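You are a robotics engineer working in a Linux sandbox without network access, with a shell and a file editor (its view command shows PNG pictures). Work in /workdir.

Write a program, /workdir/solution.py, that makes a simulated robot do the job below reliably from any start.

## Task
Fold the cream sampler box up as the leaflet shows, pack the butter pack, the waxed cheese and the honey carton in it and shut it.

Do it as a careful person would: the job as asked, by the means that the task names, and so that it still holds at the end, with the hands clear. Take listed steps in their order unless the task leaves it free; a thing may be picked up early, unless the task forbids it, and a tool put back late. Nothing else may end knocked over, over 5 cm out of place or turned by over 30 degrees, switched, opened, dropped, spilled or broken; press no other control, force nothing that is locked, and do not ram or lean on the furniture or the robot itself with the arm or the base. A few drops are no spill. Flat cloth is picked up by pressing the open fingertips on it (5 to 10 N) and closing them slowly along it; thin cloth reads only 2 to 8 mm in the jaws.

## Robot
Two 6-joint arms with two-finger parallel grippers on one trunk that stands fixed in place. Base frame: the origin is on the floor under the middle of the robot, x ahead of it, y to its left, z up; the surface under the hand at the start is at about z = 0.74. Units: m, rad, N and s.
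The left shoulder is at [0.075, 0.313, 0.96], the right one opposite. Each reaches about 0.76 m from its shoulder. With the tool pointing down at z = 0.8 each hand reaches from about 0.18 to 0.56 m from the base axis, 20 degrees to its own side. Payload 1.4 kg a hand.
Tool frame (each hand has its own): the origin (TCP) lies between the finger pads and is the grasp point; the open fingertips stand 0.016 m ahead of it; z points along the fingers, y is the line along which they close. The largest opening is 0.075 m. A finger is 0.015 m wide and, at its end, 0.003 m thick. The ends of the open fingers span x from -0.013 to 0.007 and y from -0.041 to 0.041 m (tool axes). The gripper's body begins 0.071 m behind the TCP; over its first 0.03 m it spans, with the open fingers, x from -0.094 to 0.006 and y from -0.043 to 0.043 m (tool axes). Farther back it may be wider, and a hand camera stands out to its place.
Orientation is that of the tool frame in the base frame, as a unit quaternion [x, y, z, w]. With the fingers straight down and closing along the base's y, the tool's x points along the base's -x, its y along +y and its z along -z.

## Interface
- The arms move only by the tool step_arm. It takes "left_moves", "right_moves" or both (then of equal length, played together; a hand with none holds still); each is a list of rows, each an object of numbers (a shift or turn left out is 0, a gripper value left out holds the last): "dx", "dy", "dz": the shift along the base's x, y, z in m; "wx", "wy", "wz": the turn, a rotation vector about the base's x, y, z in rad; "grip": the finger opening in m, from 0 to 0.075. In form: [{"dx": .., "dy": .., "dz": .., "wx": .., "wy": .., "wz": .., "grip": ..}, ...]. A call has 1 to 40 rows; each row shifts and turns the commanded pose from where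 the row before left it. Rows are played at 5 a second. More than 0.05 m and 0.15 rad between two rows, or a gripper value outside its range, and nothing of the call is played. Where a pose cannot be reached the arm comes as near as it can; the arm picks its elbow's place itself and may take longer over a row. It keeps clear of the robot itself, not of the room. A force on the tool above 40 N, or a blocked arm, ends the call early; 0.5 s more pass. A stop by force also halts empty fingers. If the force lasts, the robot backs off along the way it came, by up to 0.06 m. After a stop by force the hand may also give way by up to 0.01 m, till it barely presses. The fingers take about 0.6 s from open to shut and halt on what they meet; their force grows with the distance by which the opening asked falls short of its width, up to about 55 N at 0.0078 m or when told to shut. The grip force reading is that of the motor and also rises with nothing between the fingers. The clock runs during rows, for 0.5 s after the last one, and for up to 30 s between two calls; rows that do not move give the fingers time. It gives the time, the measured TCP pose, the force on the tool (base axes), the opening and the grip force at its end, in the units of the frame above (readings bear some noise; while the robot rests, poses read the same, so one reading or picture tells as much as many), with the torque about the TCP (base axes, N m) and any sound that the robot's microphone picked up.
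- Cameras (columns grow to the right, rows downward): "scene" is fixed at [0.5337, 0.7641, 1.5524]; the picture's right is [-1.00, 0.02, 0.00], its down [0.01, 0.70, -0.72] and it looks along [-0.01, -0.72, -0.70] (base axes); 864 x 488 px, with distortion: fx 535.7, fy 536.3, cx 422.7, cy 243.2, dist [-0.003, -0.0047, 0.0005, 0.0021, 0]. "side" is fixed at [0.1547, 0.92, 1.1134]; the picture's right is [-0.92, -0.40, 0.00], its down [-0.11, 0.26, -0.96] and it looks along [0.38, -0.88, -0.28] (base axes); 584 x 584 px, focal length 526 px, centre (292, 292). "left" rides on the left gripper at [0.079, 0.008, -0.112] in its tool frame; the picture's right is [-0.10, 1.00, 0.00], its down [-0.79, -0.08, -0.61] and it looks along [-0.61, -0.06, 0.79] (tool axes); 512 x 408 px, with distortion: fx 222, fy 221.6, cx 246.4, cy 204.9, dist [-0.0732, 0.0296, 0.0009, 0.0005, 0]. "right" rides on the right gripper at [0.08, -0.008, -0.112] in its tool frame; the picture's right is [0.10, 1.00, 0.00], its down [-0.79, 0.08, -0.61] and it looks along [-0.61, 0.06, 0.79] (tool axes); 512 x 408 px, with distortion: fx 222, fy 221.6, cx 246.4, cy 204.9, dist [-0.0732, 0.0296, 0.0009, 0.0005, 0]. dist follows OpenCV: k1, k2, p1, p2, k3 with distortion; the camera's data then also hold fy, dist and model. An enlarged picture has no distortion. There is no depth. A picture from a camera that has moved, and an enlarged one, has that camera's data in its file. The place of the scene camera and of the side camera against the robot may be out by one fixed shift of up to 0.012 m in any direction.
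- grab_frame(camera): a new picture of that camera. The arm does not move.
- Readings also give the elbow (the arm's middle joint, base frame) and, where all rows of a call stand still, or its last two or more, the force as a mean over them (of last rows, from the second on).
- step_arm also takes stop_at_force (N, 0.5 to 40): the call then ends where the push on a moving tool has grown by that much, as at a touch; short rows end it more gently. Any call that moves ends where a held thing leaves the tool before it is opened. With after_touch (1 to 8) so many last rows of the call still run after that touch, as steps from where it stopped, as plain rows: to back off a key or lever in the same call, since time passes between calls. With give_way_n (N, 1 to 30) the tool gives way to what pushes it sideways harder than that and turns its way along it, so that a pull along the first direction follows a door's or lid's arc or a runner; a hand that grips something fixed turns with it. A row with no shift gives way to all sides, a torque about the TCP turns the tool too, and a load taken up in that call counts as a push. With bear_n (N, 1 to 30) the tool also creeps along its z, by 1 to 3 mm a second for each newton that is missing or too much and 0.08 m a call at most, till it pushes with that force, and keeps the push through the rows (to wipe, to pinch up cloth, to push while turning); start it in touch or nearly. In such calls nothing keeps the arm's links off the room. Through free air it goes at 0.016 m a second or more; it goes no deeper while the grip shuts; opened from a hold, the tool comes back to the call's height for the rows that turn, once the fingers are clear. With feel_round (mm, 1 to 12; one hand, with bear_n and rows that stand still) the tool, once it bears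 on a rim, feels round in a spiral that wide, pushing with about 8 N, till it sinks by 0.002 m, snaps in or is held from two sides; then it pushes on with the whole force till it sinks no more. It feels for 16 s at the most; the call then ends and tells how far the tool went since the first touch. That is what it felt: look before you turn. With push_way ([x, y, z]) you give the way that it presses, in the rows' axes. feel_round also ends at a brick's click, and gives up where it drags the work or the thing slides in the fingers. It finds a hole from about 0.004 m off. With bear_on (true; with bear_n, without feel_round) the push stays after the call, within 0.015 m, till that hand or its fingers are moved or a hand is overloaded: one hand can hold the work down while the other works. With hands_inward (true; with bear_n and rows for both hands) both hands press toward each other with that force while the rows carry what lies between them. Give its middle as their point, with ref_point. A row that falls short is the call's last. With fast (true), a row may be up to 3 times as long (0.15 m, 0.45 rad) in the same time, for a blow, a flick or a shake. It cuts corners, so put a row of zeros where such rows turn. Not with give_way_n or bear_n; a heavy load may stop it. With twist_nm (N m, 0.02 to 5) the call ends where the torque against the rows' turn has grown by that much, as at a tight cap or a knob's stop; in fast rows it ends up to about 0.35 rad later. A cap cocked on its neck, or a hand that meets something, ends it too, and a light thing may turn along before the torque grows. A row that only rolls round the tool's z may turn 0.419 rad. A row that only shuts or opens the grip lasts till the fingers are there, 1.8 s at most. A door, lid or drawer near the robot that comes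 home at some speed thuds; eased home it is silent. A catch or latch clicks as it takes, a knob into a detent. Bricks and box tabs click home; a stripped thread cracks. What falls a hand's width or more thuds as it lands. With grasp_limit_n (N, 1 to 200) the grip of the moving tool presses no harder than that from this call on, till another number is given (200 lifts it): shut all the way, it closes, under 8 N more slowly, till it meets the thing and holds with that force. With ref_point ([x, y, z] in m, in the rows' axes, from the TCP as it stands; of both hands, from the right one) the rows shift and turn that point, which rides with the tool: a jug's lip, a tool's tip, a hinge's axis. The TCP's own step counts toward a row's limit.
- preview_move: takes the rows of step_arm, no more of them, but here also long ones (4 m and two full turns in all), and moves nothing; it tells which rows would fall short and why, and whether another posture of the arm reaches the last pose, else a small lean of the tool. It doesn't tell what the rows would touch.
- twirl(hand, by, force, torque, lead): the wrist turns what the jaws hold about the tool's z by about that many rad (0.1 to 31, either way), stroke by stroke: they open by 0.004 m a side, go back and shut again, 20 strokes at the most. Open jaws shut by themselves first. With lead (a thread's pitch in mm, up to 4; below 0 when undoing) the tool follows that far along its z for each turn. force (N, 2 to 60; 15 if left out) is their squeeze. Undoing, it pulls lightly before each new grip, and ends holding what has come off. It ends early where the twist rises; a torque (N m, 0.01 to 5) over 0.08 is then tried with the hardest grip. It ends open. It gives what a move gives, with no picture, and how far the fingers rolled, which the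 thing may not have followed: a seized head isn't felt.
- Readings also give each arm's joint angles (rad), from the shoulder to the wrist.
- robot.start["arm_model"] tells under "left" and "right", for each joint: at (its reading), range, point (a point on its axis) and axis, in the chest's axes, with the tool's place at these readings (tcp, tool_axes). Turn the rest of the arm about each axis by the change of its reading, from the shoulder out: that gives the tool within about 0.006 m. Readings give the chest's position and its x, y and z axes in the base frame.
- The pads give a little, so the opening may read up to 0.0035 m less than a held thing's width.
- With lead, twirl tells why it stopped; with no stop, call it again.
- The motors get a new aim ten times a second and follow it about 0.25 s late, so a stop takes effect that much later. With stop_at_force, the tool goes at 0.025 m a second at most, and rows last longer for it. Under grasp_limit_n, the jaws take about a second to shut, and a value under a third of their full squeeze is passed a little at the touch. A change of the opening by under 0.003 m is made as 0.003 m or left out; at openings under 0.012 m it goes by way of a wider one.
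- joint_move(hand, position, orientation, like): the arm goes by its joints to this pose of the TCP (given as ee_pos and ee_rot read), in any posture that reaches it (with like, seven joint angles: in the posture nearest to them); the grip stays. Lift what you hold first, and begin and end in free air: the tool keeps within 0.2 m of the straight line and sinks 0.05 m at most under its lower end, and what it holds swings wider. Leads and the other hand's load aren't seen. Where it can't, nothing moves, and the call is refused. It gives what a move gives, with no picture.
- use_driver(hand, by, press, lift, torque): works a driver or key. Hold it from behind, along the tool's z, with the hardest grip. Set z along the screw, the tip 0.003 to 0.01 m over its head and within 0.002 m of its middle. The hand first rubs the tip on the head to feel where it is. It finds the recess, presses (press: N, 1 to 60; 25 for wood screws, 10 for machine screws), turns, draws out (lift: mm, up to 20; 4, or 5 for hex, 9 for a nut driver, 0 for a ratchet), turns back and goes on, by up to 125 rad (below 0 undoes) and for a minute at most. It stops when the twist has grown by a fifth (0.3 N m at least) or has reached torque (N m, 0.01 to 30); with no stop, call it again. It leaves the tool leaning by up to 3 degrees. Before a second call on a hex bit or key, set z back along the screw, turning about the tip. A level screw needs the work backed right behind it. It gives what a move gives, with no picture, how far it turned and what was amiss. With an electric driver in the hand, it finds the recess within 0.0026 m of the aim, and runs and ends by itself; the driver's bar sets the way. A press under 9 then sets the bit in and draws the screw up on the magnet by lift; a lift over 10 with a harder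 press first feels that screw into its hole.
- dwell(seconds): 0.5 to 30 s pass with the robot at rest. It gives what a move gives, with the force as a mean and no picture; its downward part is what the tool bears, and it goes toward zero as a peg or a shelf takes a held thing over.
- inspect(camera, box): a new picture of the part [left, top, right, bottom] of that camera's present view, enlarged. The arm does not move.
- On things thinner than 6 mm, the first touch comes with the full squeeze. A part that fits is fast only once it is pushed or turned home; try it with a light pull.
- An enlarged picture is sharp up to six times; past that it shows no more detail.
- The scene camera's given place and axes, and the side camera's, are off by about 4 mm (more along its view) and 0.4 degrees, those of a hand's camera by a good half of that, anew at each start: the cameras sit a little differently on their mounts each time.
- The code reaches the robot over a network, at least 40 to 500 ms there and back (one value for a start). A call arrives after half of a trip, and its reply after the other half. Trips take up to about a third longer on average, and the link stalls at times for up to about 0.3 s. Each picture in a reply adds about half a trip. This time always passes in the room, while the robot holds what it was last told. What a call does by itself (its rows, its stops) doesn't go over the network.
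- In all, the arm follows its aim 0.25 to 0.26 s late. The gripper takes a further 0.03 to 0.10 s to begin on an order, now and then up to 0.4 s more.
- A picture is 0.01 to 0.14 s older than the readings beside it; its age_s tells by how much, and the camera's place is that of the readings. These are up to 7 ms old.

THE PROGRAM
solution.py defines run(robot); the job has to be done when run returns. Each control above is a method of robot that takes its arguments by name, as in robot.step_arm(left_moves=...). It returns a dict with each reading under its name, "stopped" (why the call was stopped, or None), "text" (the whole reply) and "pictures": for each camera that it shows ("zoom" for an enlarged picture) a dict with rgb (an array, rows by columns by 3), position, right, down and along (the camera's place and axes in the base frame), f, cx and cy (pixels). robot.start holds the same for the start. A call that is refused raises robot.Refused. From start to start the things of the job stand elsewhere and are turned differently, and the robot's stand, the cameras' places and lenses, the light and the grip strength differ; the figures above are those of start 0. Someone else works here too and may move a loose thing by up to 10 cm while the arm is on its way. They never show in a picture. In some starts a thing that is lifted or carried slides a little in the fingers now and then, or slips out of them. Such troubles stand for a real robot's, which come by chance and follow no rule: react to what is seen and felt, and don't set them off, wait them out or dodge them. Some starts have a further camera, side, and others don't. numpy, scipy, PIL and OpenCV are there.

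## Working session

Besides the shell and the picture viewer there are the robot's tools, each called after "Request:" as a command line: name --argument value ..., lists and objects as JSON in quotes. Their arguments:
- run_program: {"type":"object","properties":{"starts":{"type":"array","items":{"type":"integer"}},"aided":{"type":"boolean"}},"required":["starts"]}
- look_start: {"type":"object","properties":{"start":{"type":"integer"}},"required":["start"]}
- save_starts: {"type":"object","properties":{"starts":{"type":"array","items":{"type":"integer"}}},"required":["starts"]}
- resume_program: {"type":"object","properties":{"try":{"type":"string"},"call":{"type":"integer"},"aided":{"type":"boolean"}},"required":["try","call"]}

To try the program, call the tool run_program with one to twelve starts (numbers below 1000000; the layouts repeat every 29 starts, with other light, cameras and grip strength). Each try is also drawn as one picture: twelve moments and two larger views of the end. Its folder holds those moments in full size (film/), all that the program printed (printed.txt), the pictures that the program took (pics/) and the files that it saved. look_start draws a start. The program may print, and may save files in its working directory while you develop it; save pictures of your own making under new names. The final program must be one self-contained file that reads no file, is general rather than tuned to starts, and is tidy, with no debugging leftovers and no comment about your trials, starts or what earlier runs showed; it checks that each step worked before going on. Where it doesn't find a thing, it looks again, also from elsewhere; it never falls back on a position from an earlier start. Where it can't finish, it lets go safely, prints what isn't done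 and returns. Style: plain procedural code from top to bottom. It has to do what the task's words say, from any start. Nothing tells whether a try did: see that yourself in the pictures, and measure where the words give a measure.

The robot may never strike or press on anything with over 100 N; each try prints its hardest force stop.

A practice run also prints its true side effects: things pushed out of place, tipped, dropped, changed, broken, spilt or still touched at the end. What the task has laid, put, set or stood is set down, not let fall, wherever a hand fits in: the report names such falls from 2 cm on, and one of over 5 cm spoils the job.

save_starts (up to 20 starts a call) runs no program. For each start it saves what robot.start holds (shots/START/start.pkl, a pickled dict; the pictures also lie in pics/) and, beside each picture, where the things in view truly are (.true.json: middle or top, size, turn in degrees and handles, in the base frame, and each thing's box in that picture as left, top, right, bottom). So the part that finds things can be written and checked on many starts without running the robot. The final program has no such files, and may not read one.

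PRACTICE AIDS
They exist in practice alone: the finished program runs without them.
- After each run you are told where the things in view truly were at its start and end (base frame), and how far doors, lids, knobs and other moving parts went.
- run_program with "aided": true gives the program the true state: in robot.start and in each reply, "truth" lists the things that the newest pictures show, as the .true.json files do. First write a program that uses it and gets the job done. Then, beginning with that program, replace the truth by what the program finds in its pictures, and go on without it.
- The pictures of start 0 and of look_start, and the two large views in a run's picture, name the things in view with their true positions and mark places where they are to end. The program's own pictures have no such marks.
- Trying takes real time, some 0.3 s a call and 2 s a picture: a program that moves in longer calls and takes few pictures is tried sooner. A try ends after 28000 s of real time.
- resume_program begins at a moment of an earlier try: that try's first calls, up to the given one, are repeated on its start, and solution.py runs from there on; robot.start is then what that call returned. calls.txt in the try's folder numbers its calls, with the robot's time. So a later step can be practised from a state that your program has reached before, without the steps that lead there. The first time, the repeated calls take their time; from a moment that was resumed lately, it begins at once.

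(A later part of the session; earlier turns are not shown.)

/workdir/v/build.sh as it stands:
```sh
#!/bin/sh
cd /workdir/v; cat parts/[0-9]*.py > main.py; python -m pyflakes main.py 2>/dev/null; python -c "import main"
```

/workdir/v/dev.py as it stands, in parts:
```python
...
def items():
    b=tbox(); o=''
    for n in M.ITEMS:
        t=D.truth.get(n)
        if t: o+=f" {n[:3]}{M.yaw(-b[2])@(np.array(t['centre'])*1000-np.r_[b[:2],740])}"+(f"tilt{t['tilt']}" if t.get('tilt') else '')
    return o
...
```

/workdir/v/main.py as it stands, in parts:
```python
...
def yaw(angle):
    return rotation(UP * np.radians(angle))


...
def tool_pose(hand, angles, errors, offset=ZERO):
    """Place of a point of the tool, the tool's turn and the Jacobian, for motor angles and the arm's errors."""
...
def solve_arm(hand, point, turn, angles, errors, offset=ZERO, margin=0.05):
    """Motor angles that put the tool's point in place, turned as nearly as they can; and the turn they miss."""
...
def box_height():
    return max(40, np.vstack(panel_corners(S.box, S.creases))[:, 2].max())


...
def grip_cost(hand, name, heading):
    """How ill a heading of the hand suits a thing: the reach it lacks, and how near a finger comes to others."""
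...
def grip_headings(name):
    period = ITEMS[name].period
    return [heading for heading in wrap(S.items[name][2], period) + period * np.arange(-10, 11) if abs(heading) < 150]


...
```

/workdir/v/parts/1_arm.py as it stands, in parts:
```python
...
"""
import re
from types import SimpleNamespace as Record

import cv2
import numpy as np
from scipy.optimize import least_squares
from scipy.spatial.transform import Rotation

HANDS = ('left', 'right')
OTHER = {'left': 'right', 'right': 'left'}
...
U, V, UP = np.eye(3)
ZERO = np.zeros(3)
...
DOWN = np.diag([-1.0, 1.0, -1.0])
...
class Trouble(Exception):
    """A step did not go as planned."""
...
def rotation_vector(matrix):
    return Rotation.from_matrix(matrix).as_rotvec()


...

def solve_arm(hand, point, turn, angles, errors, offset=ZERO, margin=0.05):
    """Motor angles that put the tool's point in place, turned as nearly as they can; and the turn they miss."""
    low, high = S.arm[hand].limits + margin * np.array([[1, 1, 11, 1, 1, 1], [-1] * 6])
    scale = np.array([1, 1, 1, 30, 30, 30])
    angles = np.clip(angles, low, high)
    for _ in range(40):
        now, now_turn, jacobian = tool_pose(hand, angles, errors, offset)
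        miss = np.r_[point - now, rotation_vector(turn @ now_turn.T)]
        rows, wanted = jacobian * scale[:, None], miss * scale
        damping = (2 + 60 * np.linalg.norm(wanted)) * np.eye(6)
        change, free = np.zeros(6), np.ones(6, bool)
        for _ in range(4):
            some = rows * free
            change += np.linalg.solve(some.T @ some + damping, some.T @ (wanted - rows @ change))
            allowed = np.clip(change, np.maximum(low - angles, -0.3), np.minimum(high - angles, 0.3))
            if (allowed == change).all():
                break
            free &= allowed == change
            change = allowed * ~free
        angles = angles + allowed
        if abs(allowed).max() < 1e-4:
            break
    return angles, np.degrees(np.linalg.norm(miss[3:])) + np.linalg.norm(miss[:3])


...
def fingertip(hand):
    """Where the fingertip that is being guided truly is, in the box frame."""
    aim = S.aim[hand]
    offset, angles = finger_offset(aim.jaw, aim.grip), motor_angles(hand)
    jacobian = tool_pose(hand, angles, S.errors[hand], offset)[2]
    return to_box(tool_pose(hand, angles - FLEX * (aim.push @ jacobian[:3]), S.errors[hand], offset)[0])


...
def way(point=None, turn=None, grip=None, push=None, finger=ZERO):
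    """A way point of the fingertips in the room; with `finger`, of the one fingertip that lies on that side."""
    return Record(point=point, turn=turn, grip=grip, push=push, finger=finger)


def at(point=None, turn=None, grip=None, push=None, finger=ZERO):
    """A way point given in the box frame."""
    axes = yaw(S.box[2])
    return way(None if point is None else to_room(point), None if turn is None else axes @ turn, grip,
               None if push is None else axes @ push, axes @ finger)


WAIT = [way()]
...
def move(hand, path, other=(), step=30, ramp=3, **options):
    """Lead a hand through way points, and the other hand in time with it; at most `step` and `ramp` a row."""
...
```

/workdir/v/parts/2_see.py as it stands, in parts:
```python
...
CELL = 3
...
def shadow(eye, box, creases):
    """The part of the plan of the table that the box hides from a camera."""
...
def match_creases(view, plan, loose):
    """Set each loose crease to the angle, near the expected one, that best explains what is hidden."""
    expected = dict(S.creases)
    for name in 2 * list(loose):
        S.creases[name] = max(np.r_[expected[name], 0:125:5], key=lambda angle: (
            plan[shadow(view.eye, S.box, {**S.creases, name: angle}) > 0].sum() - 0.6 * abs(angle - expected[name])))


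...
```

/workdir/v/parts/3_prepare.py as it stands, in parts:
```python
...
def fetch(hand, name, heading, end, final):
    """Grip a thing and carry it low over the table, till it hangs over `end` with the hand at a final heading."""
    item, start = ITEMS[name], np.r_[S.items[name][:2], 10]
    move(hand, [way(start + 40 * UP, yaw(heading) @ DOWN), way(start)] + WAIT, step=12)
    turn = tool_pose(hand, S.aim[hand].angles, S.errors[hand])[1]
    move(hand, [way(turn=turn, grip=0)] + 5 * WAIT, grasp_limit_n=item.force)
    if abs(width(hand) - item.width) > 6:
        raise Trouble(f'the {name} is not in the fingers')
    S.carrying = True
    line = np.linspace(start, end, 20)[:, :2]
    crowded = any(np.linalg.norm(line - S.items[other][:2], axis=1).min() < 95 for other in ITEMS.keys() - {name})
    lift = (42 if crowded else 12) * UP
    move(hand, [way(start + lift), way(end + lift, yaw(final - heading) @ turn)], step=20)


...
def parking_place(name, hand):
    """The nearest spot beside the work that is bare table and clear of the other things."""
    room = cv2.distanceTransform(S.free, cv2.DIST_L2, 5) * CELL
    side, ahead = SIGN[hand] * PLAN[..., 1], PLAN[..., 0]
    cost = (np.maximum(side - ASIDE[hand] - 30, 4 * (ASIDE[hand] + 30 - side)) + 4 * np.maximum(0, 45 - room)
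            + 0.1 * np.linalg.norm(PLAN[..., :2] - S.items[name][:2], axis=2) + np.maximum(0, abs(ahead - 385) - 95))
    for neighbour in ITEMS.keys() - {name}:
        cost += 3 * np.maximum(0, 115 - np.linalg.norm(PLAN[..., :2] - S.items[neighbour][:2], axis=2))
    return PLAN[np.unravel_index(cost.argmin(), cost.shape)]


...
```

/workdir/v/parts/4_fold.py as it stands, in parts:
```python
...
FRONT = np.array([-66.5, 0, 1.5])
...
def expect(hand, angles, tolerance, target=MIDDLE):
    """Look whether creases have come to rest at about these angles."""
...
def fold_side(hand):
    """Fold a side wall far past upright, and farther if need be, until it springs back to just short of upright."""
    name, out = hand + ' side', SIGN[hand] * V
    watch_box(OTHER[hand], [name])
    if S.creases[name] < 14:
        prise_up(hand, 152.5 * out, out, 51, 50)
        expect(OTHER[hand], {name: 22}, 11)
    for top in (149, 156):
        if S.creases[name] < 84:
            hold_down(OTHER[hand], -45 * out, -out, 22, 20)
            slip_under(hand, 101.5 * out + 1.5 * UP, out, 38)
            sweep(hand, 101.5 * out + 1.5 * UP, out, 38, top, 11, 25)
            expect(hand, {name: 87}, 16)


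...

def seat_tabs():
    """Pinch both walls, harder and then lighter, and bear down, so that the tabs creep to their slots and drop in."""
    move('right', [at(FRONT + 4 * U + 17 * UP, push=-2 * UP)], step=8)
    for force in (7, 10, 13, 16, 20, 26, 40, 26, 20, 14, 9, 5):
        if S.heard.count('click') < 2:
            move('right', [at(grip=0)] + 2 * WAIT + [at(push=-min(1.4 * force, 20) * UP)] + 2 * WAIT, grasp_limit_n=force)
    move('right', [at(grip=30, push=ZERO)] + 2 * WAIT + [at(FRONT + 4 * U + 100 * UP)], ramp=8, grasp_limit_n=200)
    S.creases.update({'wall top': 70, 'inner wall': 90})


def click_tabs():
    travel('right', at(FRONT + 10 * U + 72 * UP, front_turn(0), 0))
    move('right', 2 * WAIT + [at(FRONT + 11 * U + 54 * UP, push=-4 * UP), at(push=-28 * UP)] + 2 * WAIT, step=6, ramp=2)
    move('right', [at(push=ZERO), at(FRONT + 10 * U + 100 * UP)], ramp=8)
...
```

```bash
cd /workdir; for s in 0 2 3 4 8 13; do echo "--- $s"; python v/sh.py 094_start$s t seat_tabs click_tabs | cut -c1-170; grep -n "click" runs/094_start$s/log.txt; done
```

```text
--- 0
# 094_start0
336 seat_tabs:1189 R[-44.8 0.1 14.7] e[-5.2 -0.1 4.1] F[-0.4 -0.4 5.] w21.9 box [-0.1 1.3] 0 wt=96 iw=64 Lfe=90
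337 seat_tabs:1191 R[-60.8 0.2 15.3] e[-1.7 -0.2 2.2] F[-0.5 3.1 3.] w8.7 box [-0.1 1.3] 0 wt=70 iw=110
339 seat_tabs:1193 R[-60. -1.2 15.7] e[-2.5 1.2 1.8] F[1.2 0.2 15.7] w8.5 box [-0.1 1.3] 0
340 seat_tabs:1195 R[-60. -1.3 15.7] e[-2.5 1.3 1.8] F[0.4 -0.9 16.] w8.5 box [-0.1 1.3] 0
341 seat_tabs:1195 R[-60. -1.3 15.6] e[-2.5 1.3 1.9] F[0.1 -0.1 16.3] w8.5 box [-0.1 1.3] 0
342 seat_tabs:1195 R[-60.1 -1.3 15.6] e[-2.4 1.3 1.9] F[0.8 0.2 15.7] w8.5 box [-0.1 1.3] 0
343 seat_tabs:1195 R[-60.1 -1.3 15.6] e[-2.4 1.3 1.9] F[1.4 -0.1 16.8] w8.5 box [-0.1 1.3] 0
344 seat_tabs:1195 R[-60.1 -1.3 15.6] e[-2.4 1.3 1.9] F[0.2 0. 16.2] w8.7 box [-0.1 1.3] 0
345 seat_tabs:1195 R[-60.1 -1.3 15.6] e[-2.4 1.3 1.9] F[1. -0.4 17.5] w8.7 box [-0.1 1.3] 0
346 seat_tabs:1196 R[-65. 1.6 98.6] e[2.5 -1.6 2.9] F[-2.9 2.7 -1.5] w29.8 box [-0.1 1.3] 0 wt=80 iw=99
351 click_tabs:1201 R[-57.4 -1.5 76.1] e[0.9 1.5 -2.6] F[-0.7 -0.5 2.2] w0.0 box [-1.2 -1.6] 0
352 click_tabs:1202 R[-59. -1.9 52.2] e[3.5 1.9 3.3] F[1.4 -0.5 25.4] w0.0 box [-1.2 -1.6] 0 wt=92 iw=88
353 click_tabs:1203 R[-59.2 0.8 99.3] e[2.7 -0.8 2.2] F[-0.4 0.4 -1.2] w0.0 box [-1.2 -1.6] 0
42:  346 * seat_tabs:1196 heard click, click
--- 2
# 094_start2
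435 seat_tabs:1189 R[-45.9 -0.2 13.5] e[-4. 0.2 5.2] F[-1.8 -0.4 6.1] w20.6 box [0.4 -1.7] 1 Lfe=90 Rfe=90 fw=89 wt=89 iw=74
436 seat_tabs:1191 R[-61. -0.6 13.9] e[-1.5 0.6 3.6] F[-0.2 0.4 3.9] w8.7 box [0.4 -1.7] 1 wt=70 iw=110
438 seat_tabs:1193 R[-60.2 -1.6 14.5] e[-2.3 1.6 3.] F[1. -3. 16.5] w8.6 box [0.4 -1.7] 1
439 seat_tabs:1195 R[-60.2 -1.6 14.4] e[-2.3 1.6 3.1] F[1.7 -2.4 17.5] w8.6 box [0.4 -1.7] 1
440 seat_tabs:1195 R[-60.2 -1.6 14.4] e[-2.3 1.6 3.1] F[1.3 -2.1 17.5] w8.6 box [0.4 -1.7] 1
441 seat_tabs:1195 R[-60.2 -1.6 14.4] e[-2.3 1.6 3.1] F[1.2 -1.8 16.3] w8.6 box [0.4 -1.7] 1
442 seat_tabs:1195 R[-60.2 -1.6 14.4] e[-2.3 1.6 3.1] F[1. -2.5 16.3] w8.6 box [0.4 -1.7] 1
443 seat_tabs:1195 R[-60.3 -1.6 14.4] e[-2.2 1.6 3.1] F[1.8 -2.5 16.6] w8.6 box [0.4 -1.7] 1
444 seat_tabs:1195 R[-60.3 -1.6 14.4] e[-2.2 1.6 3.1] F[1.7 -2.4 16.1] w8.6 box [0.4 -1.7] 1
445 seat_tabs:1196 R[-65.4 2.2 98.3] e[2.9 -2.2 3.2] F[-0.2 1.6 -2.] w30.1 box [0.4 -1.7] 1 wt=80 iw=99
450 click_tabs:1201 R[-56.3 1.9 75.7] e[-0.2 -1.9 -2.2] F[0.2 0.2 1.8] w0.0 box [0.7 -1.8] 1
451 click_tabs:1202 R[-54.9 -1.5 50.9] e[-0.6 1.5 4.6] F[0.7 0.4 24.9] w0.0 box [-0.3 -1.9] 1 wt=92 iw=87
452 click_tabs:1203 R[-57.9 0.3 99.5] e[1.4 -0.3 2.] F[-2.6 3. -0.8] w0.0 box [-0.3 -1.9] 1
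54:  445 * seat_tabs:1196 heard click, click
--- 3
# 094_start3
380 seat_tabs:1189 R[-46.4 -0.5 17.6] e[-3.6 0.5 1.2] F[-1.4 -0.5 7.2] w20.6 box [0.7 -2.3] 0 Rfe=90 Lfe=90 iw=69 wt=92
381 seat_tabs:1191 R[-58.8 -0.9 17.7] e[-3.7 0.9 -0.2] F[-0.5 -0.1 5.1] w13.0 box [1.7 -2.3] 0 iw=102 wt=71
383 seat_tabs:1193 R[-60.6 -2.2 17.7] e[-1.9 2.2 -0.2] F[1.2 -3.2 17.7] w8.4 box [0.7 -2.3] 0
384 seat_tabs:1195 R[-60.6 -2.1 17.7] e[-1.9 2.1 -0.2] F[0.2 -2.6 16.9] w8.6 box [0.7 -2.3] 0
385 seat_tabs:1195 R[-60.6 -2. 17.5] e[-1.9 2. 0.] F[0.8 -0.8 15.9] w8.8 box [0.7 -2.3] 0
386 seat_tabs:1195 R[-61.2 -2.5 17.3] e[-1.3 2.5 0.2] F[0.6 -1.2 14.4] w9.0 box [0.7 -2.3] 0 iw=108 wt=72
387 seat_tabs:1195 R[-61.2 -2.2 16.5] e[-1.3 2.2 1.] F[0. -1.6 16.2] w9.2 box [0.7 -2.3] 0 iw=100 wt=80
388 seat_tabs:1195 R[-61.3 -2.5 9.7] e[-1.2 2.5 7.8] F[-0. 0.4 9.9] w9.5 box [0.7 -2.3] 0 iw=98 wt=82
389 seat_tabs:1195 R[-61.3 -2.5 9.2] e[-1.2 2.5 8.3] F[-0.6 -0.4 9.6] w9.5 box [0.7 -2.3] 0
390 seat_tabs:1196 R[-64.1 0.1 100.5] e[1.6 -0.1 1.] F[-0.1 0.8 -1.4] w30.4 box [0.7 -2.3] 0
395 click_tabs:1201 R[-56.4 -1.3 76.1] e[-0.1 1.3 -2.6] F[-3.1 2.9 0.4] w0.0 box [1.1 -3.4] 0
396 click_tabs:1202 R[-56.8 -3.8 52.9] e[1.3 3.8 2.6] F[0.5 -1.5 24.6] w0.0 box [1.1 -3.4] 0 iw=88 wt=91
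397 click_tabs:1203 R[-56.9 -0.5 102.] e[0.4 0.5 -0.5] F[-0.3 1. -0.9] w0.0 box [1.1 -3.4] 0
49:  387 * seat_tabs:1195 heard click, click
--- 4
# 094_start4
338 seat_tabs:1189 R[-45.5 -0.2 15.2] e[-4.4 0.2 3.5] F[-2.8 0.1 6.9] w19.9 box [-0.4 -0.5] -1 Lfe=90 wt=86 iw=77 fw=90
339 seat_tabs:1191 R[-61.5 -1.3 15.7] e[-1. 1.3 1.8] F[1.4 -4.2 5.2] w8.6 box [0.6 -0.4] -1 wt=70 iw=110
341 seat_tabs:1193 R[-60. -1.3 15.5] e[-2.5 1.3 2.] F[0.5 -1.4 17.4] w8.6 box [0.6 -0.4] -1
342 seat_tabs:1195 R[-59.9 -1.3 15.4] e[-2.6 1.3 2.1] F[0.7 -1.7 16.7] w8.6 box [0.6 -0.4] -1
343 seat_tabs:1195 R[-60.1 -1.4 15.3] e[-2.4 1.4 2.2] F[0.6 -0.7 15.8] w8.7 box [0.6 -0.4] -1
344 seat_tabs:1195 R[-60.2 -1.2 15.] e[-2.3 1.2 2.5] F[2. -2.6 16.2] w8.9 box [0.6 -0.4] -1 wt=76 iw=104
345 seat_tabs:1195 R[-60.4 -1.3 14.1] e[-2.1 1.3 3.4] F[-1.2 0.7 14.6] w9.1 box [0.6 -0.4] -1 wt=80 iw=100
346 seat_tabs:1195 R[-60.3 -2.3 6.1] e[-2.2 2.3 11.4] F[1.1 -1.1 8.6] w9.3 box [0.6 -0.4] -1 wt=82 iw=98
347 seat_tabs:1195 R[-60.5 -2.3 5.3] e[-2. 2.3 12.2] F[0.4 0.5 8.4] w9.3 box [0.6 -0.4] -1
348 seat_tabs:1196 R[-63.1 0.8 96.7] e[0.6 -0.8 4.8] F[-2.2 2.7 -0.7] w30.4 box [0.6 -0.4] -1
353 click_tabs:1201 R[-55.4 -0.3 74.1] e[-1.1 0.3 -0.6] F[2. -4.4 0.5] w0.0 box [-0.2 -2.3] -1
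354 click_tabs:1202 R[-56.1 -0.1 52.4] e[0.6 0.1 3.1] F[-0.1 -1.1 24.8] w0.0 box [-0.2 -2.3] -1 wt=92 iw=88
355 click_tabs:1203 R[-56.3 -1.1 99.1] e[-0.2 1.1 2.4] F[-0.5 1.3 -1.1] w0.0 box [-0.2 -2.3] -1
44:  345 * seat_tabs:1195 heard click, click
--- 8
# 094_start8
387 seat_tabs:1189 R[-45.6 0.3 15.9] e[-4.3 -0.3 2.9] F[-2.5 1.8 5.5] w19.7 box [1.2 -2.1] 1 wt=88 iw=75
388 seat_tabs:1191 R[-61.3 -1.3 15.3] e[-1.2 1.3 2.2] F[2.5 0.1 3.2] w8.6 box [1.2 -2.1] 1 wt=70 iw=110
390 seat_tabs:1193 R[-60.2 -1.8 16.6] e[-2.3 1.8 0.9] F[1.4 -2.1 17.5] w8.6 box [1.2 -2.1] 1
391 seat_tabs:1195 R[-60.2 -1.8 16.5] e[-2.3 1.8 1.] F[1.2 -2.4 16.8] w8.6 box [1.2 -2.1] 1
392 seat_tabs:1195 R[-60.2 -1.8 16.5] e[-2.3 1.8 1.] F[0.7 -2.2 17.8] w8.6 box [1.2 -2.1] 1
393 seat_tabs:1195 R[-60.3 -1.8 16.5] e[-2.2 1.8 1.] F[0.9 -1.5 16.9] w8.6 box [1.2 -2.1] 1
394 seat_tabs:1195 R[-60.3 -1.8 16.5] e[-2.2 1.8 1.] F[0.7 -2.1 16.9] w8.6 box [1.2 -2.1] 1
395 seat_tabs:1195 R[-60.3 -1.8 16.5] e[-2.2 1.8 1.] F[1. -2.3 17.9] w8.6 box [1.2 -2.1] 1
396 seat_tabs:1195 R[-60.3 -1.8 16.5] e[-2.2 1.8 1.] F[1.2 -1.9 17.1] w8.6 box [1.2 -2.1] 1
397 seat_tabs:1196 R[-62.4 -0. 100.8] e[-0.1 0. 0.7] F[-0. 0.2 -0.4] w30.0 box [1.2 -2.1] 1
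402 click_tabs:1201 R[-56.4 -0.6 76.8] e[-0.1 0.6 -3.3] F[-0.6 -0.9 1.6] w0.0 box [-0.6 -3.7] 1
403 click_tabs:1202 R[-56.8 -1.1 54.4] e[1.3 1.1 1.1] F[0.1 0.1 27.6] w0.0 box [-0.6 -3.7] 1
404 click_tabs:1203 R[-56.4 0.3 100.6] e[-0.1 -0.3 0.9] F[-1.2 3.2 -0.6] w0.0 box [-0.6 -3.7] 1
413 click_tabs:1201 R[-58.4 0.7 76.1] e[1.9 -0.7 -2.6] F[-0.7 0.3 1.8] w0.0 box [-1.4 -3.7] 0
414 click_tabs:1202 R[-59.3 0.3 55.6] e[3.8 -0.3 -0.1] F[0.1 -1. 27.4] w0.0 box [-1.4 -3.7] 0
415 click_tabs:1203 R[-56. 0.3 99.2] e[-0.5 -0.3 2.3] F[0.3 0.3 -1.5] w0.0 box [-1.4 -3.7] 0
424 click_tabs:1201 R[-57.2 -3. 75.9] e[0.7 3. -2.4] F[0.4 0.3 1.4] w0.0 box [-0.4 -3.3] 0
425 click_tabs:1202 R[-57.1 -1.9 54.4] e[1.6 1.9 1.1] F[0.9 -0.4 26.4] w0.0 box [-0.4 -3.3] 0
426 click_tabs:1203 R[-57.4 0.5 98.4] e[0.9 -0.5 3.1] F[-0.2 0.5 -1.1] w0.0 box [-0.4 -3.3] 0
435 click_tabs:1201 R[-56.4 -0.6 78.1] e[-0.1 0.6 -4.6] F[-0.1 1.1 1.4] w0.0 box [-1.3 -3.7] 0
436 click_tabs:1202 R[-72.7 10.5 4.9] e[17.2 -10.5 50.6] F[1.4 -0.8 2.7] w0.0 hon[298 156 19 -79 0] box [-27.4 -0.6] -2
437 click_tabs:1203 R[-58. 1.7 98.8] e[1.5 -1.7 2.7] F[-1.1 2.5 -0.8] w0.0 box [-27.4 -0.6] -2
48:  404 !! fold_front: the tabs have not clicked home
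50:  415 !! fold_front: the tabs have not clicked home
52:  426 !! fold_front: the tabs have not clicked home
54:  437 !! fold_front: the tabs have not clicked home
--- 13
# 094_start13
358 seat_tabs:1189 R[-46.4 0.6 14.5] e[-3.5 -0.6 4.2] F[-2.3 -1.4 6.] w19.9 box [0.5 -0.3] 0 Lfe=90 Rfe=90 fw=89 wt=86 iw=78
359 seat_tabs:1191 R[-61.1 -0.1 14.7] e[-1.4 0.1 2.8] F[1.1 0.8 4.1] w8.6 box [0.5 -0.3] 0 wt=70 iw=110
361 seat_tabs:1193 R[-60.2 -1.1 15.6] e[-2.3 1.1 1.9] F[-0.2 0.4 16.7] w8.6 box [0.5 -0.3] 0
362 seat_tabs:1195 R[-60.2 -1.1 15.6] e[-2.3 1.1 1.9] F[-0.2 -0.1 16.6] w8.6 box [0.5 -0.3] 0
363 seat_tabs:1195 R[-60.3 -1.1 15.6] e[-2.2 1.1 1.9] F[0.3 -0.1 17.1] w8.6 box [0.5 -0.3] 0
364 seat_tabs:1195 R[-60.3 -1.1 15.6] e[-2.2 1.1 1.9] F[0.1 -0.5 16.9] w8.6 box [0.5 -0.3] 0
365 seat_tabs:1195 R[-60.3 -1.1 15.6] e[-2.2 1.1 1.9] F[-0.2 0.7 17.5] w8.6 box [0.5 -0.3] 0
366 seat_tabs:1195 R[-60.3 -1.1 15.6] e[-2.2 1.1 1.9] F[0. -0.6 17.] w8.6 box [0.5 -0.3] 0
367 seat_tabs:1195 R[-60.3 -1.1 15.5] e[-2.2 1.1 2.] F[0.6 0.8 17.1] w8.6 box [0.5 -0.3] 0
368 seat_tabs:1196 R[-63.1 2.1 98.2] e[0.6 -2.1 3.3] F[1.3 -4.1 -1.1] w29.6 box [0.5 -0.3] 0 wt=79 iw=100
373 click_tabs:1201 R[-56.4 -0.5 76.5] e[-0.1 0.5 -3.] F[0.9 -0.8 1.] w0.0 box [1.2 -2.] -1
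374 click_tabs:1202 R[-56.3 -1.4 54.5] e[0.8 1.4 1.] F[-0.7 0.7 26.5] w0.0 box [1.2 -2.] -1 wt=95 iw=85
375 click_tabs:1203 R[-58. 1.2 99.4] e[1.5 -1.2 2.1] F[-0.7 0.3 -1.3] w0.0 box [1.2 -2.] -1
48:  374 * click_tabs:1202 heard click, click
```

```bash
cd /workdir; python v/sh.py 094_start3 | sed -n 22,48p | cut -c1-220; ls runs/094_start3/pics | sed -n 25,60p | tr '\n' ' '; python v/sh.py 094_start13 | tail -22 | cut -c1-200; python v/sh.py 094_start8 | tail -3| cut -c1-200; cat w/t1.py
```

```text
  158 box r ok 0.90/178 [335.4   7.3 362.7] err [-1.8  1.2 -0.4] Ls=1/0 Rfe=0/-9 Rbe=0/-9
  169 box r ok 0.91/181 [335.6   5.  363. ] err [-2.7  0.9 -0.2] Ls=27/20 Rfe=0/-9 Rbe=0/-9
  196 box l ok 0.86/162 [336.5   1.9 362.7] err [-0.8 -1.2 -0.4] Ls=88/87 Lfe=-0/-12 Lbe=1/-12 Rfe=0/-9 Rbe=-0/-9
== 5 the left side ok n=196 t=420 cpu=1 [345.   7.   3.] Rfe=-9 Lfe=-12 Rs=86 Ls=87 Rbe=-9 Lbe=-12 
  199 box l ok 0.90/167 [336.5   1.3 362.8] err [-0.8 -1.8 -0.4] Lfe=-0/-12 Lbe=1/-12 Rfe=-0/-9 Rbe=-10/-9
  215 box r ok 0.90/171 [335.3   2.4 363.1] err [-2.9  0.3 -0. ] Lfe=-0/-12 Lbe=1/-12 Rfe=-0/-9 Rbe=100/96
== 6 the right back ear ok n=215 t=466 cpu=1 [346.   6.   3.] Rfe=-9 Lfe=-12 Rs=74 Ls=87 Rbe=96 Lbe=-12 
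  218 box r ok 0.91/177 [335.4   3.3 363.1] err [-2.9  1.2 -0.1] Lfe=-0/-12 Lbe=-11/-12 Rfe=-0/-9
  234 box l ok 0.95/189 [335.3   2.8 363.3] err [-0.9 -1.3 -0.9] Lfe=-0/-12 Lbe=93/96 Rfe=-0/-9
== 7 the left back ear ok n=234 t=512 cpu=1 [344.   8.   4.] Rfe=-9 Lfe=-12 Rs=74 Ls=75 Rbe=96 Lbe=96 
  238 box r ok 0.97/190 [334.2   4.8 363.5] err [-2.1  0.7 -0.7] Lfe=-0/-12 Rfe=-0/-9
  245 box r ok 0.87/268 [361.2 -49.9 449.2] err [-2.1  1.   0. ] Lfe=-0/-12 Rfe=-1/-9
== 8 turning the box ok n=245 t=536 cpu=0 [371. -47.  89.] Rfe=-9 Lfe=-12 Rs=86 Ls=75 Rbe=96 Lbe=95 
  249 box l ok 0.91/303 [360.6 -51.  448.8] err [-2.6 -0.1 -0.4] Lfe=35/-12 Rfe=-1/-9
  255 !! fold_front_ear: the ear is not in the fingers
  264 box l ok 0.91/304 [360.7 -51.2 448.8] err [-2.5 -0.2 -0.4] Lfe=45/-9 Rfe=-1/-9
  270 !! fold_front_ear: the ear is not in the fingers
  279 box l ok 0.90/301 [361.4 -51.7 448.8] err [-1.9 -0.8 -0.3] Lfe=47/-10 Rfe=-1/-9
  285 !! fold_front_ear: the ear is not in the fingers
  294 box l ok 0.93/329 [360.5 -52.1 448.8] err [-2.7 -0.2 -0.3] Lfe=-9/-10 Rfe=-1/-9
  306 box r ok 0.92/286 [362.6 -52.2 449.2] err [-0.6 -0.3  0. ] Lfe=78/80 Rfe=-2/-9
== 9 the left front ear ok n=306 t=656 cpu=2 [371. -48.  89.] Rfe=-9 Lfe=80 Rs=86 Ls=84 Rbe=96 Lbe=95 
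  310 box l ok 0.97/327 [361.8 -52.2 449. ] err [-1.4 -0.3 -0.1] Rfe=-8/-9
  322 box r ok 0.97/297 [361.2 -51.  449.4] err [-2.   0.9  0.3] Rfe=83/81
== 10 the right front ear ok n=322 t=696 cpu=1 [371. -48.  89.] Rfe=81 Lfe=80 Rs=85 Ls=84 Rbe=96 Lbe=95 
  325 box r ok 0.96/335 [360.5 -54.3 449.3] err [-2.7 -2.3  0.1] fw=-0/1
  329 box l ok 0.97/326 [361.5 -52.3 449.1] err [-1.7 -0.4 -0.1] wt=5/-0
044_left.json 044_left.png 048_left.json 048_left.png 053_right.json 053_right.png 058_left.json 058_left.png 068_left.json 068_left.png 080_right.json 080_right.png 092_left.json 092_left.png 104_left.json 104_left.png 114_left.json 114_left.png 118_left.json 118_left.png 121_left.json 121_left.png 126_right.json 126_right.png 129_right.json 129_right.png 133_right.json 133_right.png 136_right.json 136_right.png 141_left.json 141_left.png 145_left.json 145_left.png 148_left.json 148_left.png   446 box r ok 0.81/246 [327.6 -10.1   1.8] err [-1.3 -1.2  1.4] Lw=96/93
== 15 the left wing ok n=446 t=828 cpu=1 [330. -17.   0.] Ls=90 Lfe=90 Rs=90 Rbe=94 bw=16 Rfe=90 Lbe=94 fw=90 wt=93 iw=86 fl=59 Lw=93 
  449 box r ok 0.83/254 [328.2  -9.7   1.6] err [-0.7 -0.8  1.2] Rw=0/2
  468 box l ok 0.85/239 [328.6  -7.2   0.5] err [ 1.7 -2.3  0.1] Rw=99/95
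== 16 the right wing ok n=468 t=865 cpu=1 [328. -13.   0.] Ls=90 Lfe=90 Rs=90 Rbe=94 bw=16 Rfe=90 Lbe=94 fw=90 wt=93 Rw=95 iw=86 fl=59 Lw=93 
  471 box l ok 0.81/254 [328.4  -5.3   0.4] err [ 1.6 -0.3 -0. ] 
  474 butter [476.8 421.5 178.5] err [-6.1  2.5] 0
  483 box l ok 0.80/244 [329.   -4.5   0.3] err [ 2.1  0.4 -0.1] 
== 17 packing the butter pack ok n=483 t=893 cpu=0 [328. -13.   0.] Ls=90 Lfe=90 Rs=90 Rbe=94 bw=16 Rfe=90 Lbe=94 fw=90 wt=93 Rw=95 iw=86 fl=59 Lw=93  but[ 6.  2. 19.] wax[ -9. 426.  16.] hon[ 198. -3
  486 box l ok 0.81/257 [329.   -4.3   0.4] err [ 2.1  0.6 -0. ] 
  489 waxed  [310.5 420.2   0.9] err [-7.3 -0.8] 5
  498 box l ok 0.83/235 [329.3  -5.2   0.7] err [ 2.5 -0.2  0.3] 
== 18 packing the waxed cheese ok n=498 t=922 cpu=1 [328. -13.   0.] Ls=90 Lfe=90 Rs=90 Rbe=94 bw=16 Rfe=90 Lbe=94 fw=90 wt=93 Rw=95 iw=86 fl=59 Lw=93  but[ 6.  2. 19.] wax[ 4. 56. 19.] hon[ 198. -343
  501 box l ok 0.82/242 [329.3  -5.3   0.8] err [ 2.5 -0.3  0.4] 
  502 !! pack: the right hand cannot reach there
  509 box l ok 0.78/228 [327.9  -6.4   0.4] err [ 1.1 -1.4  0. ] 
  510 !! pack: the right hand cannot reach there
  517 box l ok 0.70/203 [327.8  -6.6   0.7] err [ 0.9 -1.7  0.3] 
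  518 !! pack: the right hand cannot reach there
  525 box l ok 0.73/213 [327.5  -6.4   0.7] err [ 0.7 -1.5  0.3] 
  526 !! pack: the right hand cannot reach there
== 19 packing the honey carton FAILED n=530 t=964 cpu=1 [328. -13.   0.] Ls=90 Lfe=90 Rs=90 Rbe=94 bw=16 Rfe=90 Lbe=94 fw=90 wt=93 Rw=95 iw=86 fl=59 Lw=93  but[ 6.  2. 19.] wax[ 4. 56. 19.] hon[ 198. 
  434 box r ok 0.98/131 [357.4 -44.  448.1] err [-3.7  1.4 -0.4] fw=89/90 wt=89/70 iw=89/108
  437 !! fold_front: the tabs have not clicked home
== 11 the front wall FAILED n=442 t=866 cpu=2 [348. -72.  86.] Rbe=94 Rfe=90 Rs=88 Lbe=94 fw=90 Ls=88 wt=70 iw=108 Lfe=90 
import sys,pickle; sys.path.insert(0,'/workdir/v')
import main as M, numpy as np
np.set_printoptions(precision=2,suppress=True)
S=M.S
st,d=pickle.load(open('/workdir/runs/087_start8/ck_42.pkl','rb')); vars(S).update(st)
print(S.arm['right'].limits, S.arm['right'].points[0])
for p in ([552,-490,10],[552,-490,65],[552,-490,95],[552,-490,150]):
  for h in M.grip_headings('honey carton'):
    a,m=M.solve_arm('right',np.array(p,float),M.yaw(h)@M.DOWN,np.array([0,.5,1.4,1.2,1.57,0]),S.errors['right'],M.TIP)
    print(p,round(h),a,round(m,1),M.tool_pose('right',a,S.errors['right'],M.TIP)[0]-p)
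```

```bash
cd /workdir; ls runs/094_start3/pics/*.png | tail -22 | xargs -n1 basename | tr '\n' ' '; cat > w/t1.py <<'E'
import sys,pickle; sys.path.insert(0,'/workdir/v')
import main as M, numpy as np
np.set_printoptions(precision=2,suppress=True,linewidth=200)
S=M.S
st,d=pickle.load(open('/workdir/runs/094_start13/ck_498.pkl','rb')); vars(S).update(st)
n='honey carton'; print(S.items, M.box_height(), S.arm['right'].limits)
for h in M.grip_headings(n):
  print('h',h,M.grip_cost('right',n,h))
  for z in (10,70,130,155,180):
    p=np.r_[S.items[n][:2],z]
    a,m=M.solve_arm('right',p,M.yaw(h)@M.DOWN,np.array([0,.5,1.4,1.2,1.57,0]),S.errors['right'],M.TIP)
    print('  ',z,a,round(m,1),M.tool_pose('right',a,S.errors['right'],M.TIP)[0]-p)
E
python w/t1.py
```

```text
466_left.png 469_left.png 486_right.png 489_right.png 496_right.png 500_left.png 521_right.png 524_right.png 545_left.png 548_left.png 551_left.png 561_left.png 564_left.png 567_left.png 576_left.png 579_left.png 583_right.png 593_right.png 596_right.png 603_right.png 606_right.png 651_left.png {'butter pack': array([331.43,  -5.29,   0.36]), 'waxed cheese': array([331.6 ,  49.67, -89.63]), 'honey carton': array([ 529.22, -341.84,   -9.24])} 90.68705049514901 [[-2.58 -1.54  0.03 -1.54  0.03 -2.06]
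 [ 3.02  2.06  3.05  1.54  3.11  2.06]]
h -99.23970186443397 3.308299083906766
   10 [-0.18  1.01  1.17  1.    1.59  1.52] 0.0 [ 0. -0. -0.]
   70 [-0.18  0.93  1.08  1.17  1.59  1.52] 0.0 [ 0. -0. -0.]
   130 [-0.18  0.9   0.89  1.39  1.59  1.52] 0.0 [ 0. -0. -0.]
   155 [-0.18  0.9   0.79  1.49  1.59  1.53] 0.3 [-0.01  0.   -0.01]
   180 [-0.18  0.84  0.8   1.49  1.59  1.53] 3.1 [-0.1   0.02 -0.09]
h -9.239701864433968 0.3094949069478572
   10 [-0.1   1.26  0.68  1.24  1.59  0.03] 0.0 [ 0. -0. -0.]
   70 [-0.1   1.19  0.58  1.39  1.59  0.03] 1.1 [-0.06  0.01 -0.01]
   130 [-0.1   1.06  0.58  1.45  1.59  0.03] 5.2 [-0.3   0.03 -0.1 ]
   155 [-0.1   1.01  0.58  1.49  1.6   0.05] 10.8 [-4.63  0.46  0.51]
   180 [-0.1   0.95  0.58  1.49  1.59  0.04] 11.2 [-2.11  0.21 -0.1 ]
h 80.76029813556603 2.6927191396220698
   10 [-0.01  1.04  1.12  1.03  1.59 -1.45] 0.0 [ 0. -0. -0.]
   70 [-0.01  0.96  1.02  1.2   1.59 -1.45] 0.0 [ 0. -0. -0.]
   130 [-0.01  0.94  0.82  1.42  1.59 -1.45] 0.0 [ 0. -0. -0.]
   155 [-0.01  0.92  0.76  1.49  1.59 -1.45] 1.1 [-0.04  0.   -0.03]
   180 [-0.01  0.86  0.77  1.49  1.6  -1.45] 3.9 [-0.13 -0.   -0.11]
```

```bash
cd /workdir; ls runs/094_start3/pics/*.png | xargs -n1 basename | tr '\n' ' '; grep -n "grab_frame" runs/094_start3/calls.txt | sed -n 38,50p | cut -c1-100
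```

```text
000_left.png 000_right.png 000_scene.png 000_side.png 011_left.png 015_left.png 018_left.png 023_right.png 027_right.png 031_right.png 035_right.png 040_left.png 044_left.png 048_left.png 053_right.png 058_left.png 068_left.png 080_right.png 092_left.png 104_left.png 114_left.png 118_left.png 121_left.png 126_right.png 129_right.png 133_right.png 136_right.png 141_left.png 145_left.png 148_left.png 161_left.png 189_right.png 192_right.png 205_right.png 234_left.png 237_left.png 255_right.png 258_right.png 276_left.png 280_right.png 288_right.png 292_left.png 308_left.png 324_left.png 339_left.png 352_right.png 357_left.png 369_right.png 373_right.png 377_left.png 388_left.png 445_right.png 451_right.png 466_left.png 469_left.png 486_right.png 489_right.png 496_right.png 500_left.png 521_right.png 524_right.png 545_left.png 548_left.png 551_left.png 561_left.png 564_left.png 567_left.png 576_left.png 579_left.png 583_right.png 593_right.png 596_right.png 603_right.png 606_right.png 651_left.png 249:249 543.5 s grab_frame
264:264 570.3 s grab_frame
279:279 597.4 s grab_frame
294:294 624.4 s grab_frame
306:306 656.8 s grab_frame
310:310 664.4 s grab_frame
322:322 696.0 s grab_frame
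325:325 700.2 s grab_frame
329:329 706.9 s grab_frame
340:340 730.5 s grab_frame
394:394 842.4 s grab_frame
400:400 855.4 s grab_frame
414:414 884.4 s grab_frame
```

```bash
cd /workdir; python v/sh.py 094_start3 p 292 308 339 352
```

```text
(no output)
```

View /workdir/w/a.png

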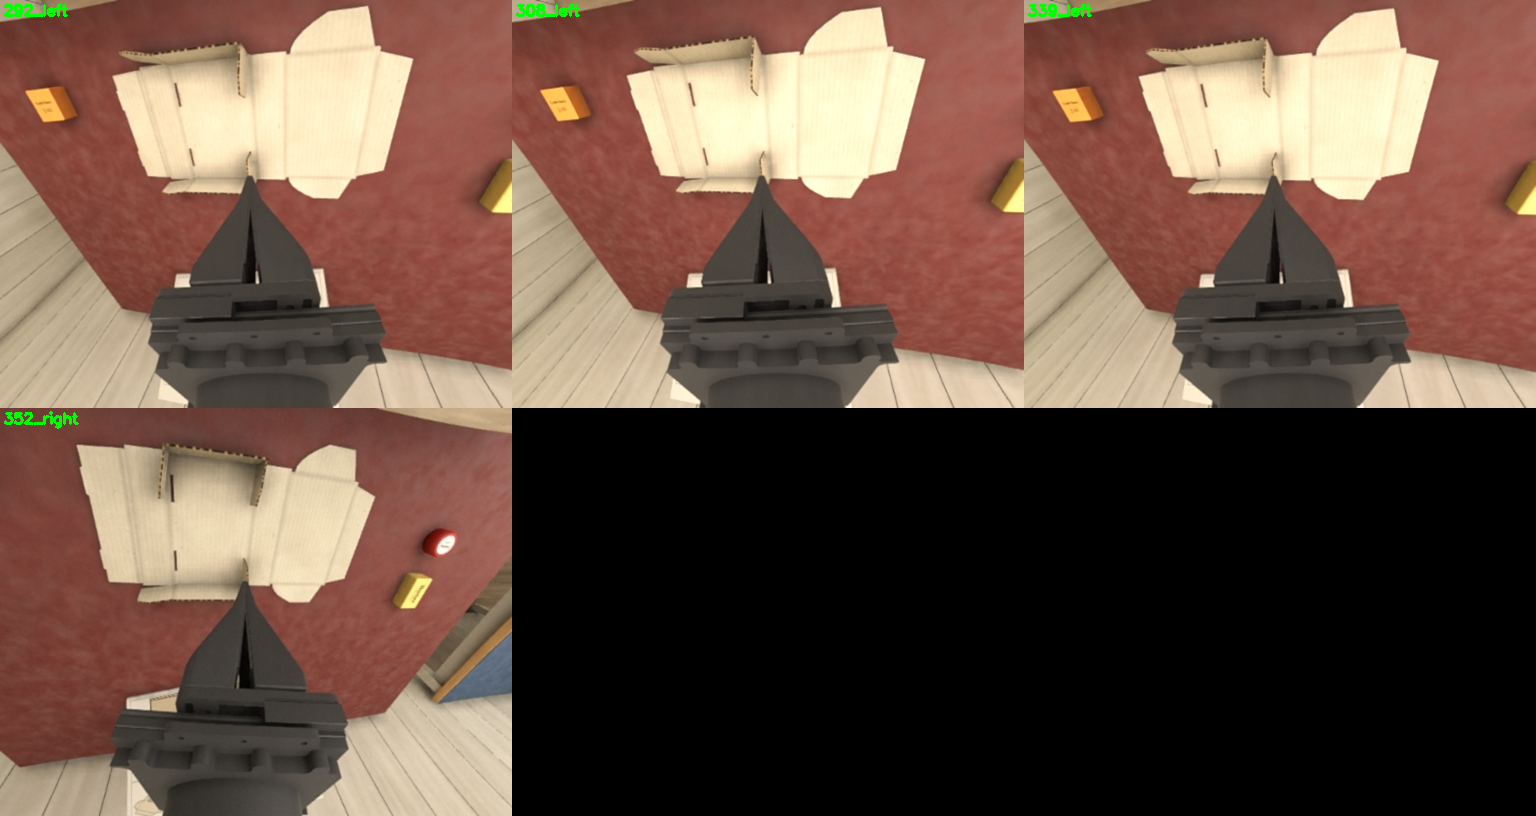

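```bash
cd /workdir; python - <<'E'
import re
def sub(f,a,b):
    p='v/parts/'+f; s=open(p).read(); assert s.count(a)==1,(f,a,s.count(a)); open(p,'w').write(s.replace(a,b))
def fn(f,name,new):
    p='v/parts/'+f; s=open(p).read(); m=re.search(r'^def '+name+r'\(.*?(?=^\n\n|\Z)',s,re.S|re.M); open(p,'w').write(s[:m.start()]+new.lstrip('\n')+s[m.end():])
open('w/ed.py','w').write('''import re
def sub(f,a,b):
    p='/workdir/v/parts/'+f; s=open(p).read(); assert s.count(a)==1,(f,a,s.count(a)); open(p,'w').write(s.replace(a,b))
def fn(f,name,new):
    p='/workdir/v/parts/'+f; s=open(p).read(); m=re.search(r'^def '+name+r'\\(.*?(?=^\\n\\n|\\Z)',s,re.S|re.M); open(p,'w').write(s[:m.start()]+new.lstrip('\\n')+s[m.end():])
''')
sub('1_arm.py','import least_squares','import least_squares, lsq_linear')
fn('1_arm.py','solve_arm','''
def solve_arm(hand, point, turn, angles, errors, offset=ZERO, margin=0.05):
    """Motor angles that put the tool's point in place, turned as nearly as they can; and the turn they miss."""
    low, high = S.arm[hand].limits + margin * np.array([[1, 1, 11, 1, 1, 1], [-1] * 6])
    scale = np.array([1, 1, 1, 30, 30, 30])
    angles = np.clip(angles, low, high)
    for _ in range(40):
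        now, now_turn, jacobian = tool_pose(hand, angles, errors, offset)
        miss = np.r_[point - now, rotation_vector(turn @ now_turn.T)]
        damping = np.sqrt(2 + 60 * np.linalg.norm(miss * scale)) * np.eye(6)
        change = lsq_linear(np.vstack([jacobian * scale[:, None], damping]), np.r_[miss * scale, np.zeros(6)],
                            (np.maximum(low - angles, -0.3), np.minimum(high - angles, 0.3)), 'bvls').x
        angles = angles + change
        if abs(change).max() < 1e-4:
            break
    return angles, np.degrees(np.linalg.norm(miss[3:])) + np.linalg.norm(miss[:3])
''')
sub('2_see.py',"""        S.creases[name] = max(np.r_[expected[name], 0:125:5], key=lambda angle: (""","""        S.creases[name] = max(np.r_[expected[name], -15 * name.endswith('ear'):125:5], key=lambda angle: (""")
sub('4_fold.py',"""            expect(hand, {name: 87}, 16)
""","""            S.creases.update({hand + ' front ear': -9, hand + ' back ear': -9})
            expect(hand, {name: 87}, 16)
""")
fn('4_fold.py','seat_tabs','''
def seat_tabs():
    """Pinch both walls and bear down while the pinch eases, until the tabs have dropped into their slots."""
    for force in (200, 14, 20, 10):
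        if S.heard.count('click') < 2:
            move('right', [at(FRONT + 4 * U + 16 * UP, grip=0, push=-4 * UP)] + 5 * WAIT, grasp_limit_n=force)
            move('right', [at(push=-17 * UP)] + 2 * WAIT)
            for eased in (14, 9, 5):
                move('right', 4 * WAIT, grasp_limit_n=min(eased, force))
            move('right', [at(grip=15, push=-2 * UP)] + 2 * WAIT, ramp=8)
    move('right', [at(grip=30, push=ZERO), at(FRONT + 4 * U + 100 * UP)], grasp_limit_n=200)
    S.creases.update({'wall top': 70, 'inner wall': 90})
''')
sub('3_prepare.py',"""    room = cv2.distanceTransform(S.free, cv2.DIST_L2, 5) * CELL
""","""    bare = S.free > cv2.dilate(shadow(1e5 * UP, S.box, S.creases), np.ones((11, 11)))
    room = cv2.distanceTransform(np.uint8(bare), cv2.DIST_L2, 5) * CELL
""")
sub('3_prepare.py',"""    move(hand, [way(start + 40 * UP, yaw(heading) @ DOWN), way(start)] + WAIT, step=12)
    turn =""","""    move(hand, [way(start + 40 * UP, yaw(heading) @ DOWN), way(start + 14 * UP)] + 2 * WAIT, step=7)
    if fingertip(hand)[2] > 31:
        raise Trouble(f'a finger has landed on the {name}')
    move(hand, [way(start)] + WAIT, step=7)
    turn =""")
E
sh v/build.sh; time python w/t1.py; cat solution.py; for s in 0 2 3 4 13; do python v/sh.py 094_start$s t fetch | awk 'NR%3==1' | cut -c1-110; done
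```

```text
{'butter pack': array([331.43,  -5.29,   0.36]), 'waxed cheese': array([331.6 ,  49.67, -89.63]), 'honey carton': array([ 529.22, -341.84,   -9.24])} 90.68705049514901 [[-2.58 -1.54  0.03 -1.54  0.03 -2.06]
 [ 3.02  2.06  3.05  1.54  3.11  2.06]]
h -99.23970186443397 3.3082990839070563
   10 [-0.18  1.01  1.17  1.    1.59  1.52] 0.0 [ 0. -0. -0.]
   70 [-0.18  0.93  1.08  1.17  1.59  1.52] 0.0 [ 0. -0. -0.]
   130 [-0.18  0.9   0.89  1.39  1.59  1.52] 0.0 [ 0. -0. -0.]
   155 [-0.18  0.9   0.79  1.49  1.59  1.53] 0.3 [-0.01  0.   -0.01]
   180 [-0.18  0.84  0.8   1.49  1.59  1.53] 3.1 [-0.1   0.02 -0.09]
h -9.239701864433968 0.3094949069478468
   10 [-0.1   1.26  0.68  1.24  1.59  0.03] 0.0 [ 0. -0. -0.]
   70 [-0.1   1.19  0.58  1.39  1.59  0.03] 1.1 [-0.06  0.01 -0.01]
   130 [-0.1   1.06  0.58  1.45  1.59  0.03] 5.2 [-0.3   0.03 -0.1 ]
   155 [-0.1   1.01  0.58  1.47  1.59  0.03] 7.4 [-0.43  0.04 -0.17]
   180 [-0.1   0.95  0.58  1.48  1.59  0.03] 10.0 [-0.57  0.05 -0.26]
h 80.76029813556603 2.692719139621919
   10 [-0.01  1.04  1.12  1.03  1.59 -1.45] 0.0 [ 0. -0. -0.]
   70 [-0.01  0.96  1.02  1.2   1.59 -1.45] 0.0 [ 0. -0. -0.]
   130 [-0.01  0.94  0.82  1.42  1.59 -1.45] 0.0 [ 0. -0. -0.]
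   155 [-0.01  0.92  0.76  1.49  1.59 -1.45] 1.1 [-0.04  0.   -0.03]
   180 [-0.01  0.86  0.77  1.49  1.6  -1.45] 3.9 [-0.13 -0.   -0.11]
import sys; sys.path.insert(0,'/workdir/v')
import dev
def run(robot): dev.run(robot,last=11)
# 094_start0
48 fetch:845 L[90.3 357. 19.8] e[-0.9 0.9 2.2] F[0.8 0.2 -0.6] w52.6 wax[482 411 25 -110 0] box [0. 0.] 0
57 fetch:845 R[89.5 -426.6 18.8] e[0.9 -1.5 3.2] F[-1.3 0. -0.6] w53.9 hon[490 -370 24 87 0] box [0. 0.] 0
66 fetch:845 L[-28.7 358.7 47.7] e[1.1 0.4 4.3] F[1.9 1.1 -1.] w45.9 but[360 416 53 177 1] box [0. 0.] 0
455 fetch:845 L[3.3 167.9 26.1] e[-0.3 2.1 -0.1] F[-4.3 1.6 0.6] w45.9 but[352 156 29 178 0] box [-3. -1.5] 1
470 fetch:845 L[3.9 167.5 24.9] e[-0.9 2.5 1.1] F[1.5 -0.2 -0.1] w53.1 wax[352 158 26 156 1] box [-3.5 -2.8] 1
486 fetch:845 R[0.9 -171.4 23.4] e[2.1 1.4 2.6] F[4.1 0.8 -2.1] w53.9 hon[337 -183 27 177 1] box [-3.9 -3.1] 1
# 094_start2
54 fetch:845 L[27.9 -488.9 20.] e[0.1 -1.3 2.] F[3. 1.2 -1.1] w45.8 but[497 423 29 180 1] box [0. 0.] 0
62 fetch:845 L[151.3 -471.4 22.1] e[-1.7 -0.3 -0.1] F[-1. 0.5 -1.6] w53.2 wax[377 425 32 148 1] box [0. 0.] 0
554 fetch:845 L[3. 171.5 23.5] e[0. -1.5 2.5] F[0.4 0. -1.6] w45.9 but[347 169 25 180 1] box [-0.6 1.1] 1
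569 fetch:845 L[3.5 170.8 24.7] e[-0.5 -0.8 1.3] F[-0.7 -0.4 -1.] w53.4 wax[348 167 26 60 0] box [-1.9 0.2] 1
585 fetch:845 R[1.8 -171.3 21.4] e[1.2 1.3 4.6] F[-2.6 -0.6 -0.5] w53.8 hon[345 -176 26 -1 1] box [-2.1 0.6] 1
# 094_start3
49 fetch:845 L[-154.9 375.4 22.1] e[-1. 1.2 -0.1] F[-1.2 -1. -0.9] w54.8 wax[359 423 29 -92 0] box [0. 0.] 0
57 fetch:845 L[-40.6 401.4 18.8] e[-1.4 2. 3.2] F[2.1 0.9 -2.] w46.0 but[477 423 26 0 0] box [0. 0.] 0
66 fetch:845 R[-35.4 -401. 21.1] e[0.9 -1.3 0.9] F[-2.7 1.6 -1.5] w53.8 hon[303 -361 28 90 0] box [0. 0.] 0
499 fetch:845 L[4.1 171.5 21.3] e[-1.1 -1.5 4.7] F[1.8 -0.8 -1.7] w45.8 but[342 176 25 0 1] box [-0.1 0.7] 0
514 fetch:845 L[2.5 172.3 23.8] e[0.5 -2.3 2.2] F[-0.5 0.9 -1.8] w55.0 wax[338 176 27 179 1] box [-0.6 -0.5] 0
530 fetch:845 R[3.5 -170.4 26.1] e[-0.5 0.4 -0.1] F[0.7 -0.4 -2.1] w53.8 hon[342 -169 29 179 1] box [-1. -0.8]
# 094_start4
48 fetch:845 L[-286.6 449.1 22.3] e[-0.5 1.3 -0.3] F[-1.9 -2.1 0.2] w51.5 wax[292 421 17 36 0] box [0. 0.] 0
67 fetch:836 L[74.3 275.8 12.4] e[0.1 0.9 -2.4] F[-2.3 -0.1 0.1] w75.0 box [0. 0.] 0
454 fetch:836 L[152.2 423.5 14.] e[-0.5 -0.9 -4.] F[-1.7 -0.4 -0.4] w74.9 box [-0.4 -0.8] 0
469 fetch:836 L[-35.5 421.9 11.9] e[-1.3 -2. -1.9] F[0.3 0.1 0.6] w74.9 box [-1.4 -2.4] -1
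485 fetch:836 R[23.5 -384.8 11.2] e[-2.5 -1.3 -1.2] F[0.8 0.2 0.2] w74.7 box [-0.9 -0.7] -1
# 094_start13
50 fetch:845 L[-10.1 569.5 20.9] e[0.3 1.4 1.1] F[-3.1 -2.5 -0.3] w53.8 wax[320 413 28 -154 0] box [0. 0.] 0
73 fetch:836 L[235.4 268.3 12.4] e[0.1 1.1 -2.4] F[-4.4 0.9 0.4] w74.9 box [0. 0.] 0
475 fetch:836 L[152.3 426. 13.6] e[-1.3 -0.2 -3.6] F[-0.1 0.1 0.5] w74.9 box [-1.6 0.3] 0
490 fetch:836 L[-15.5 424.7 13.1] e[-0.2 0.1 -3.1] F[-1.1 -1.2 0.6] w74.9 box [-2.1 -0.6] 0
real	0m0.469s
user	0m0.607s
sys	0m0.026s
```

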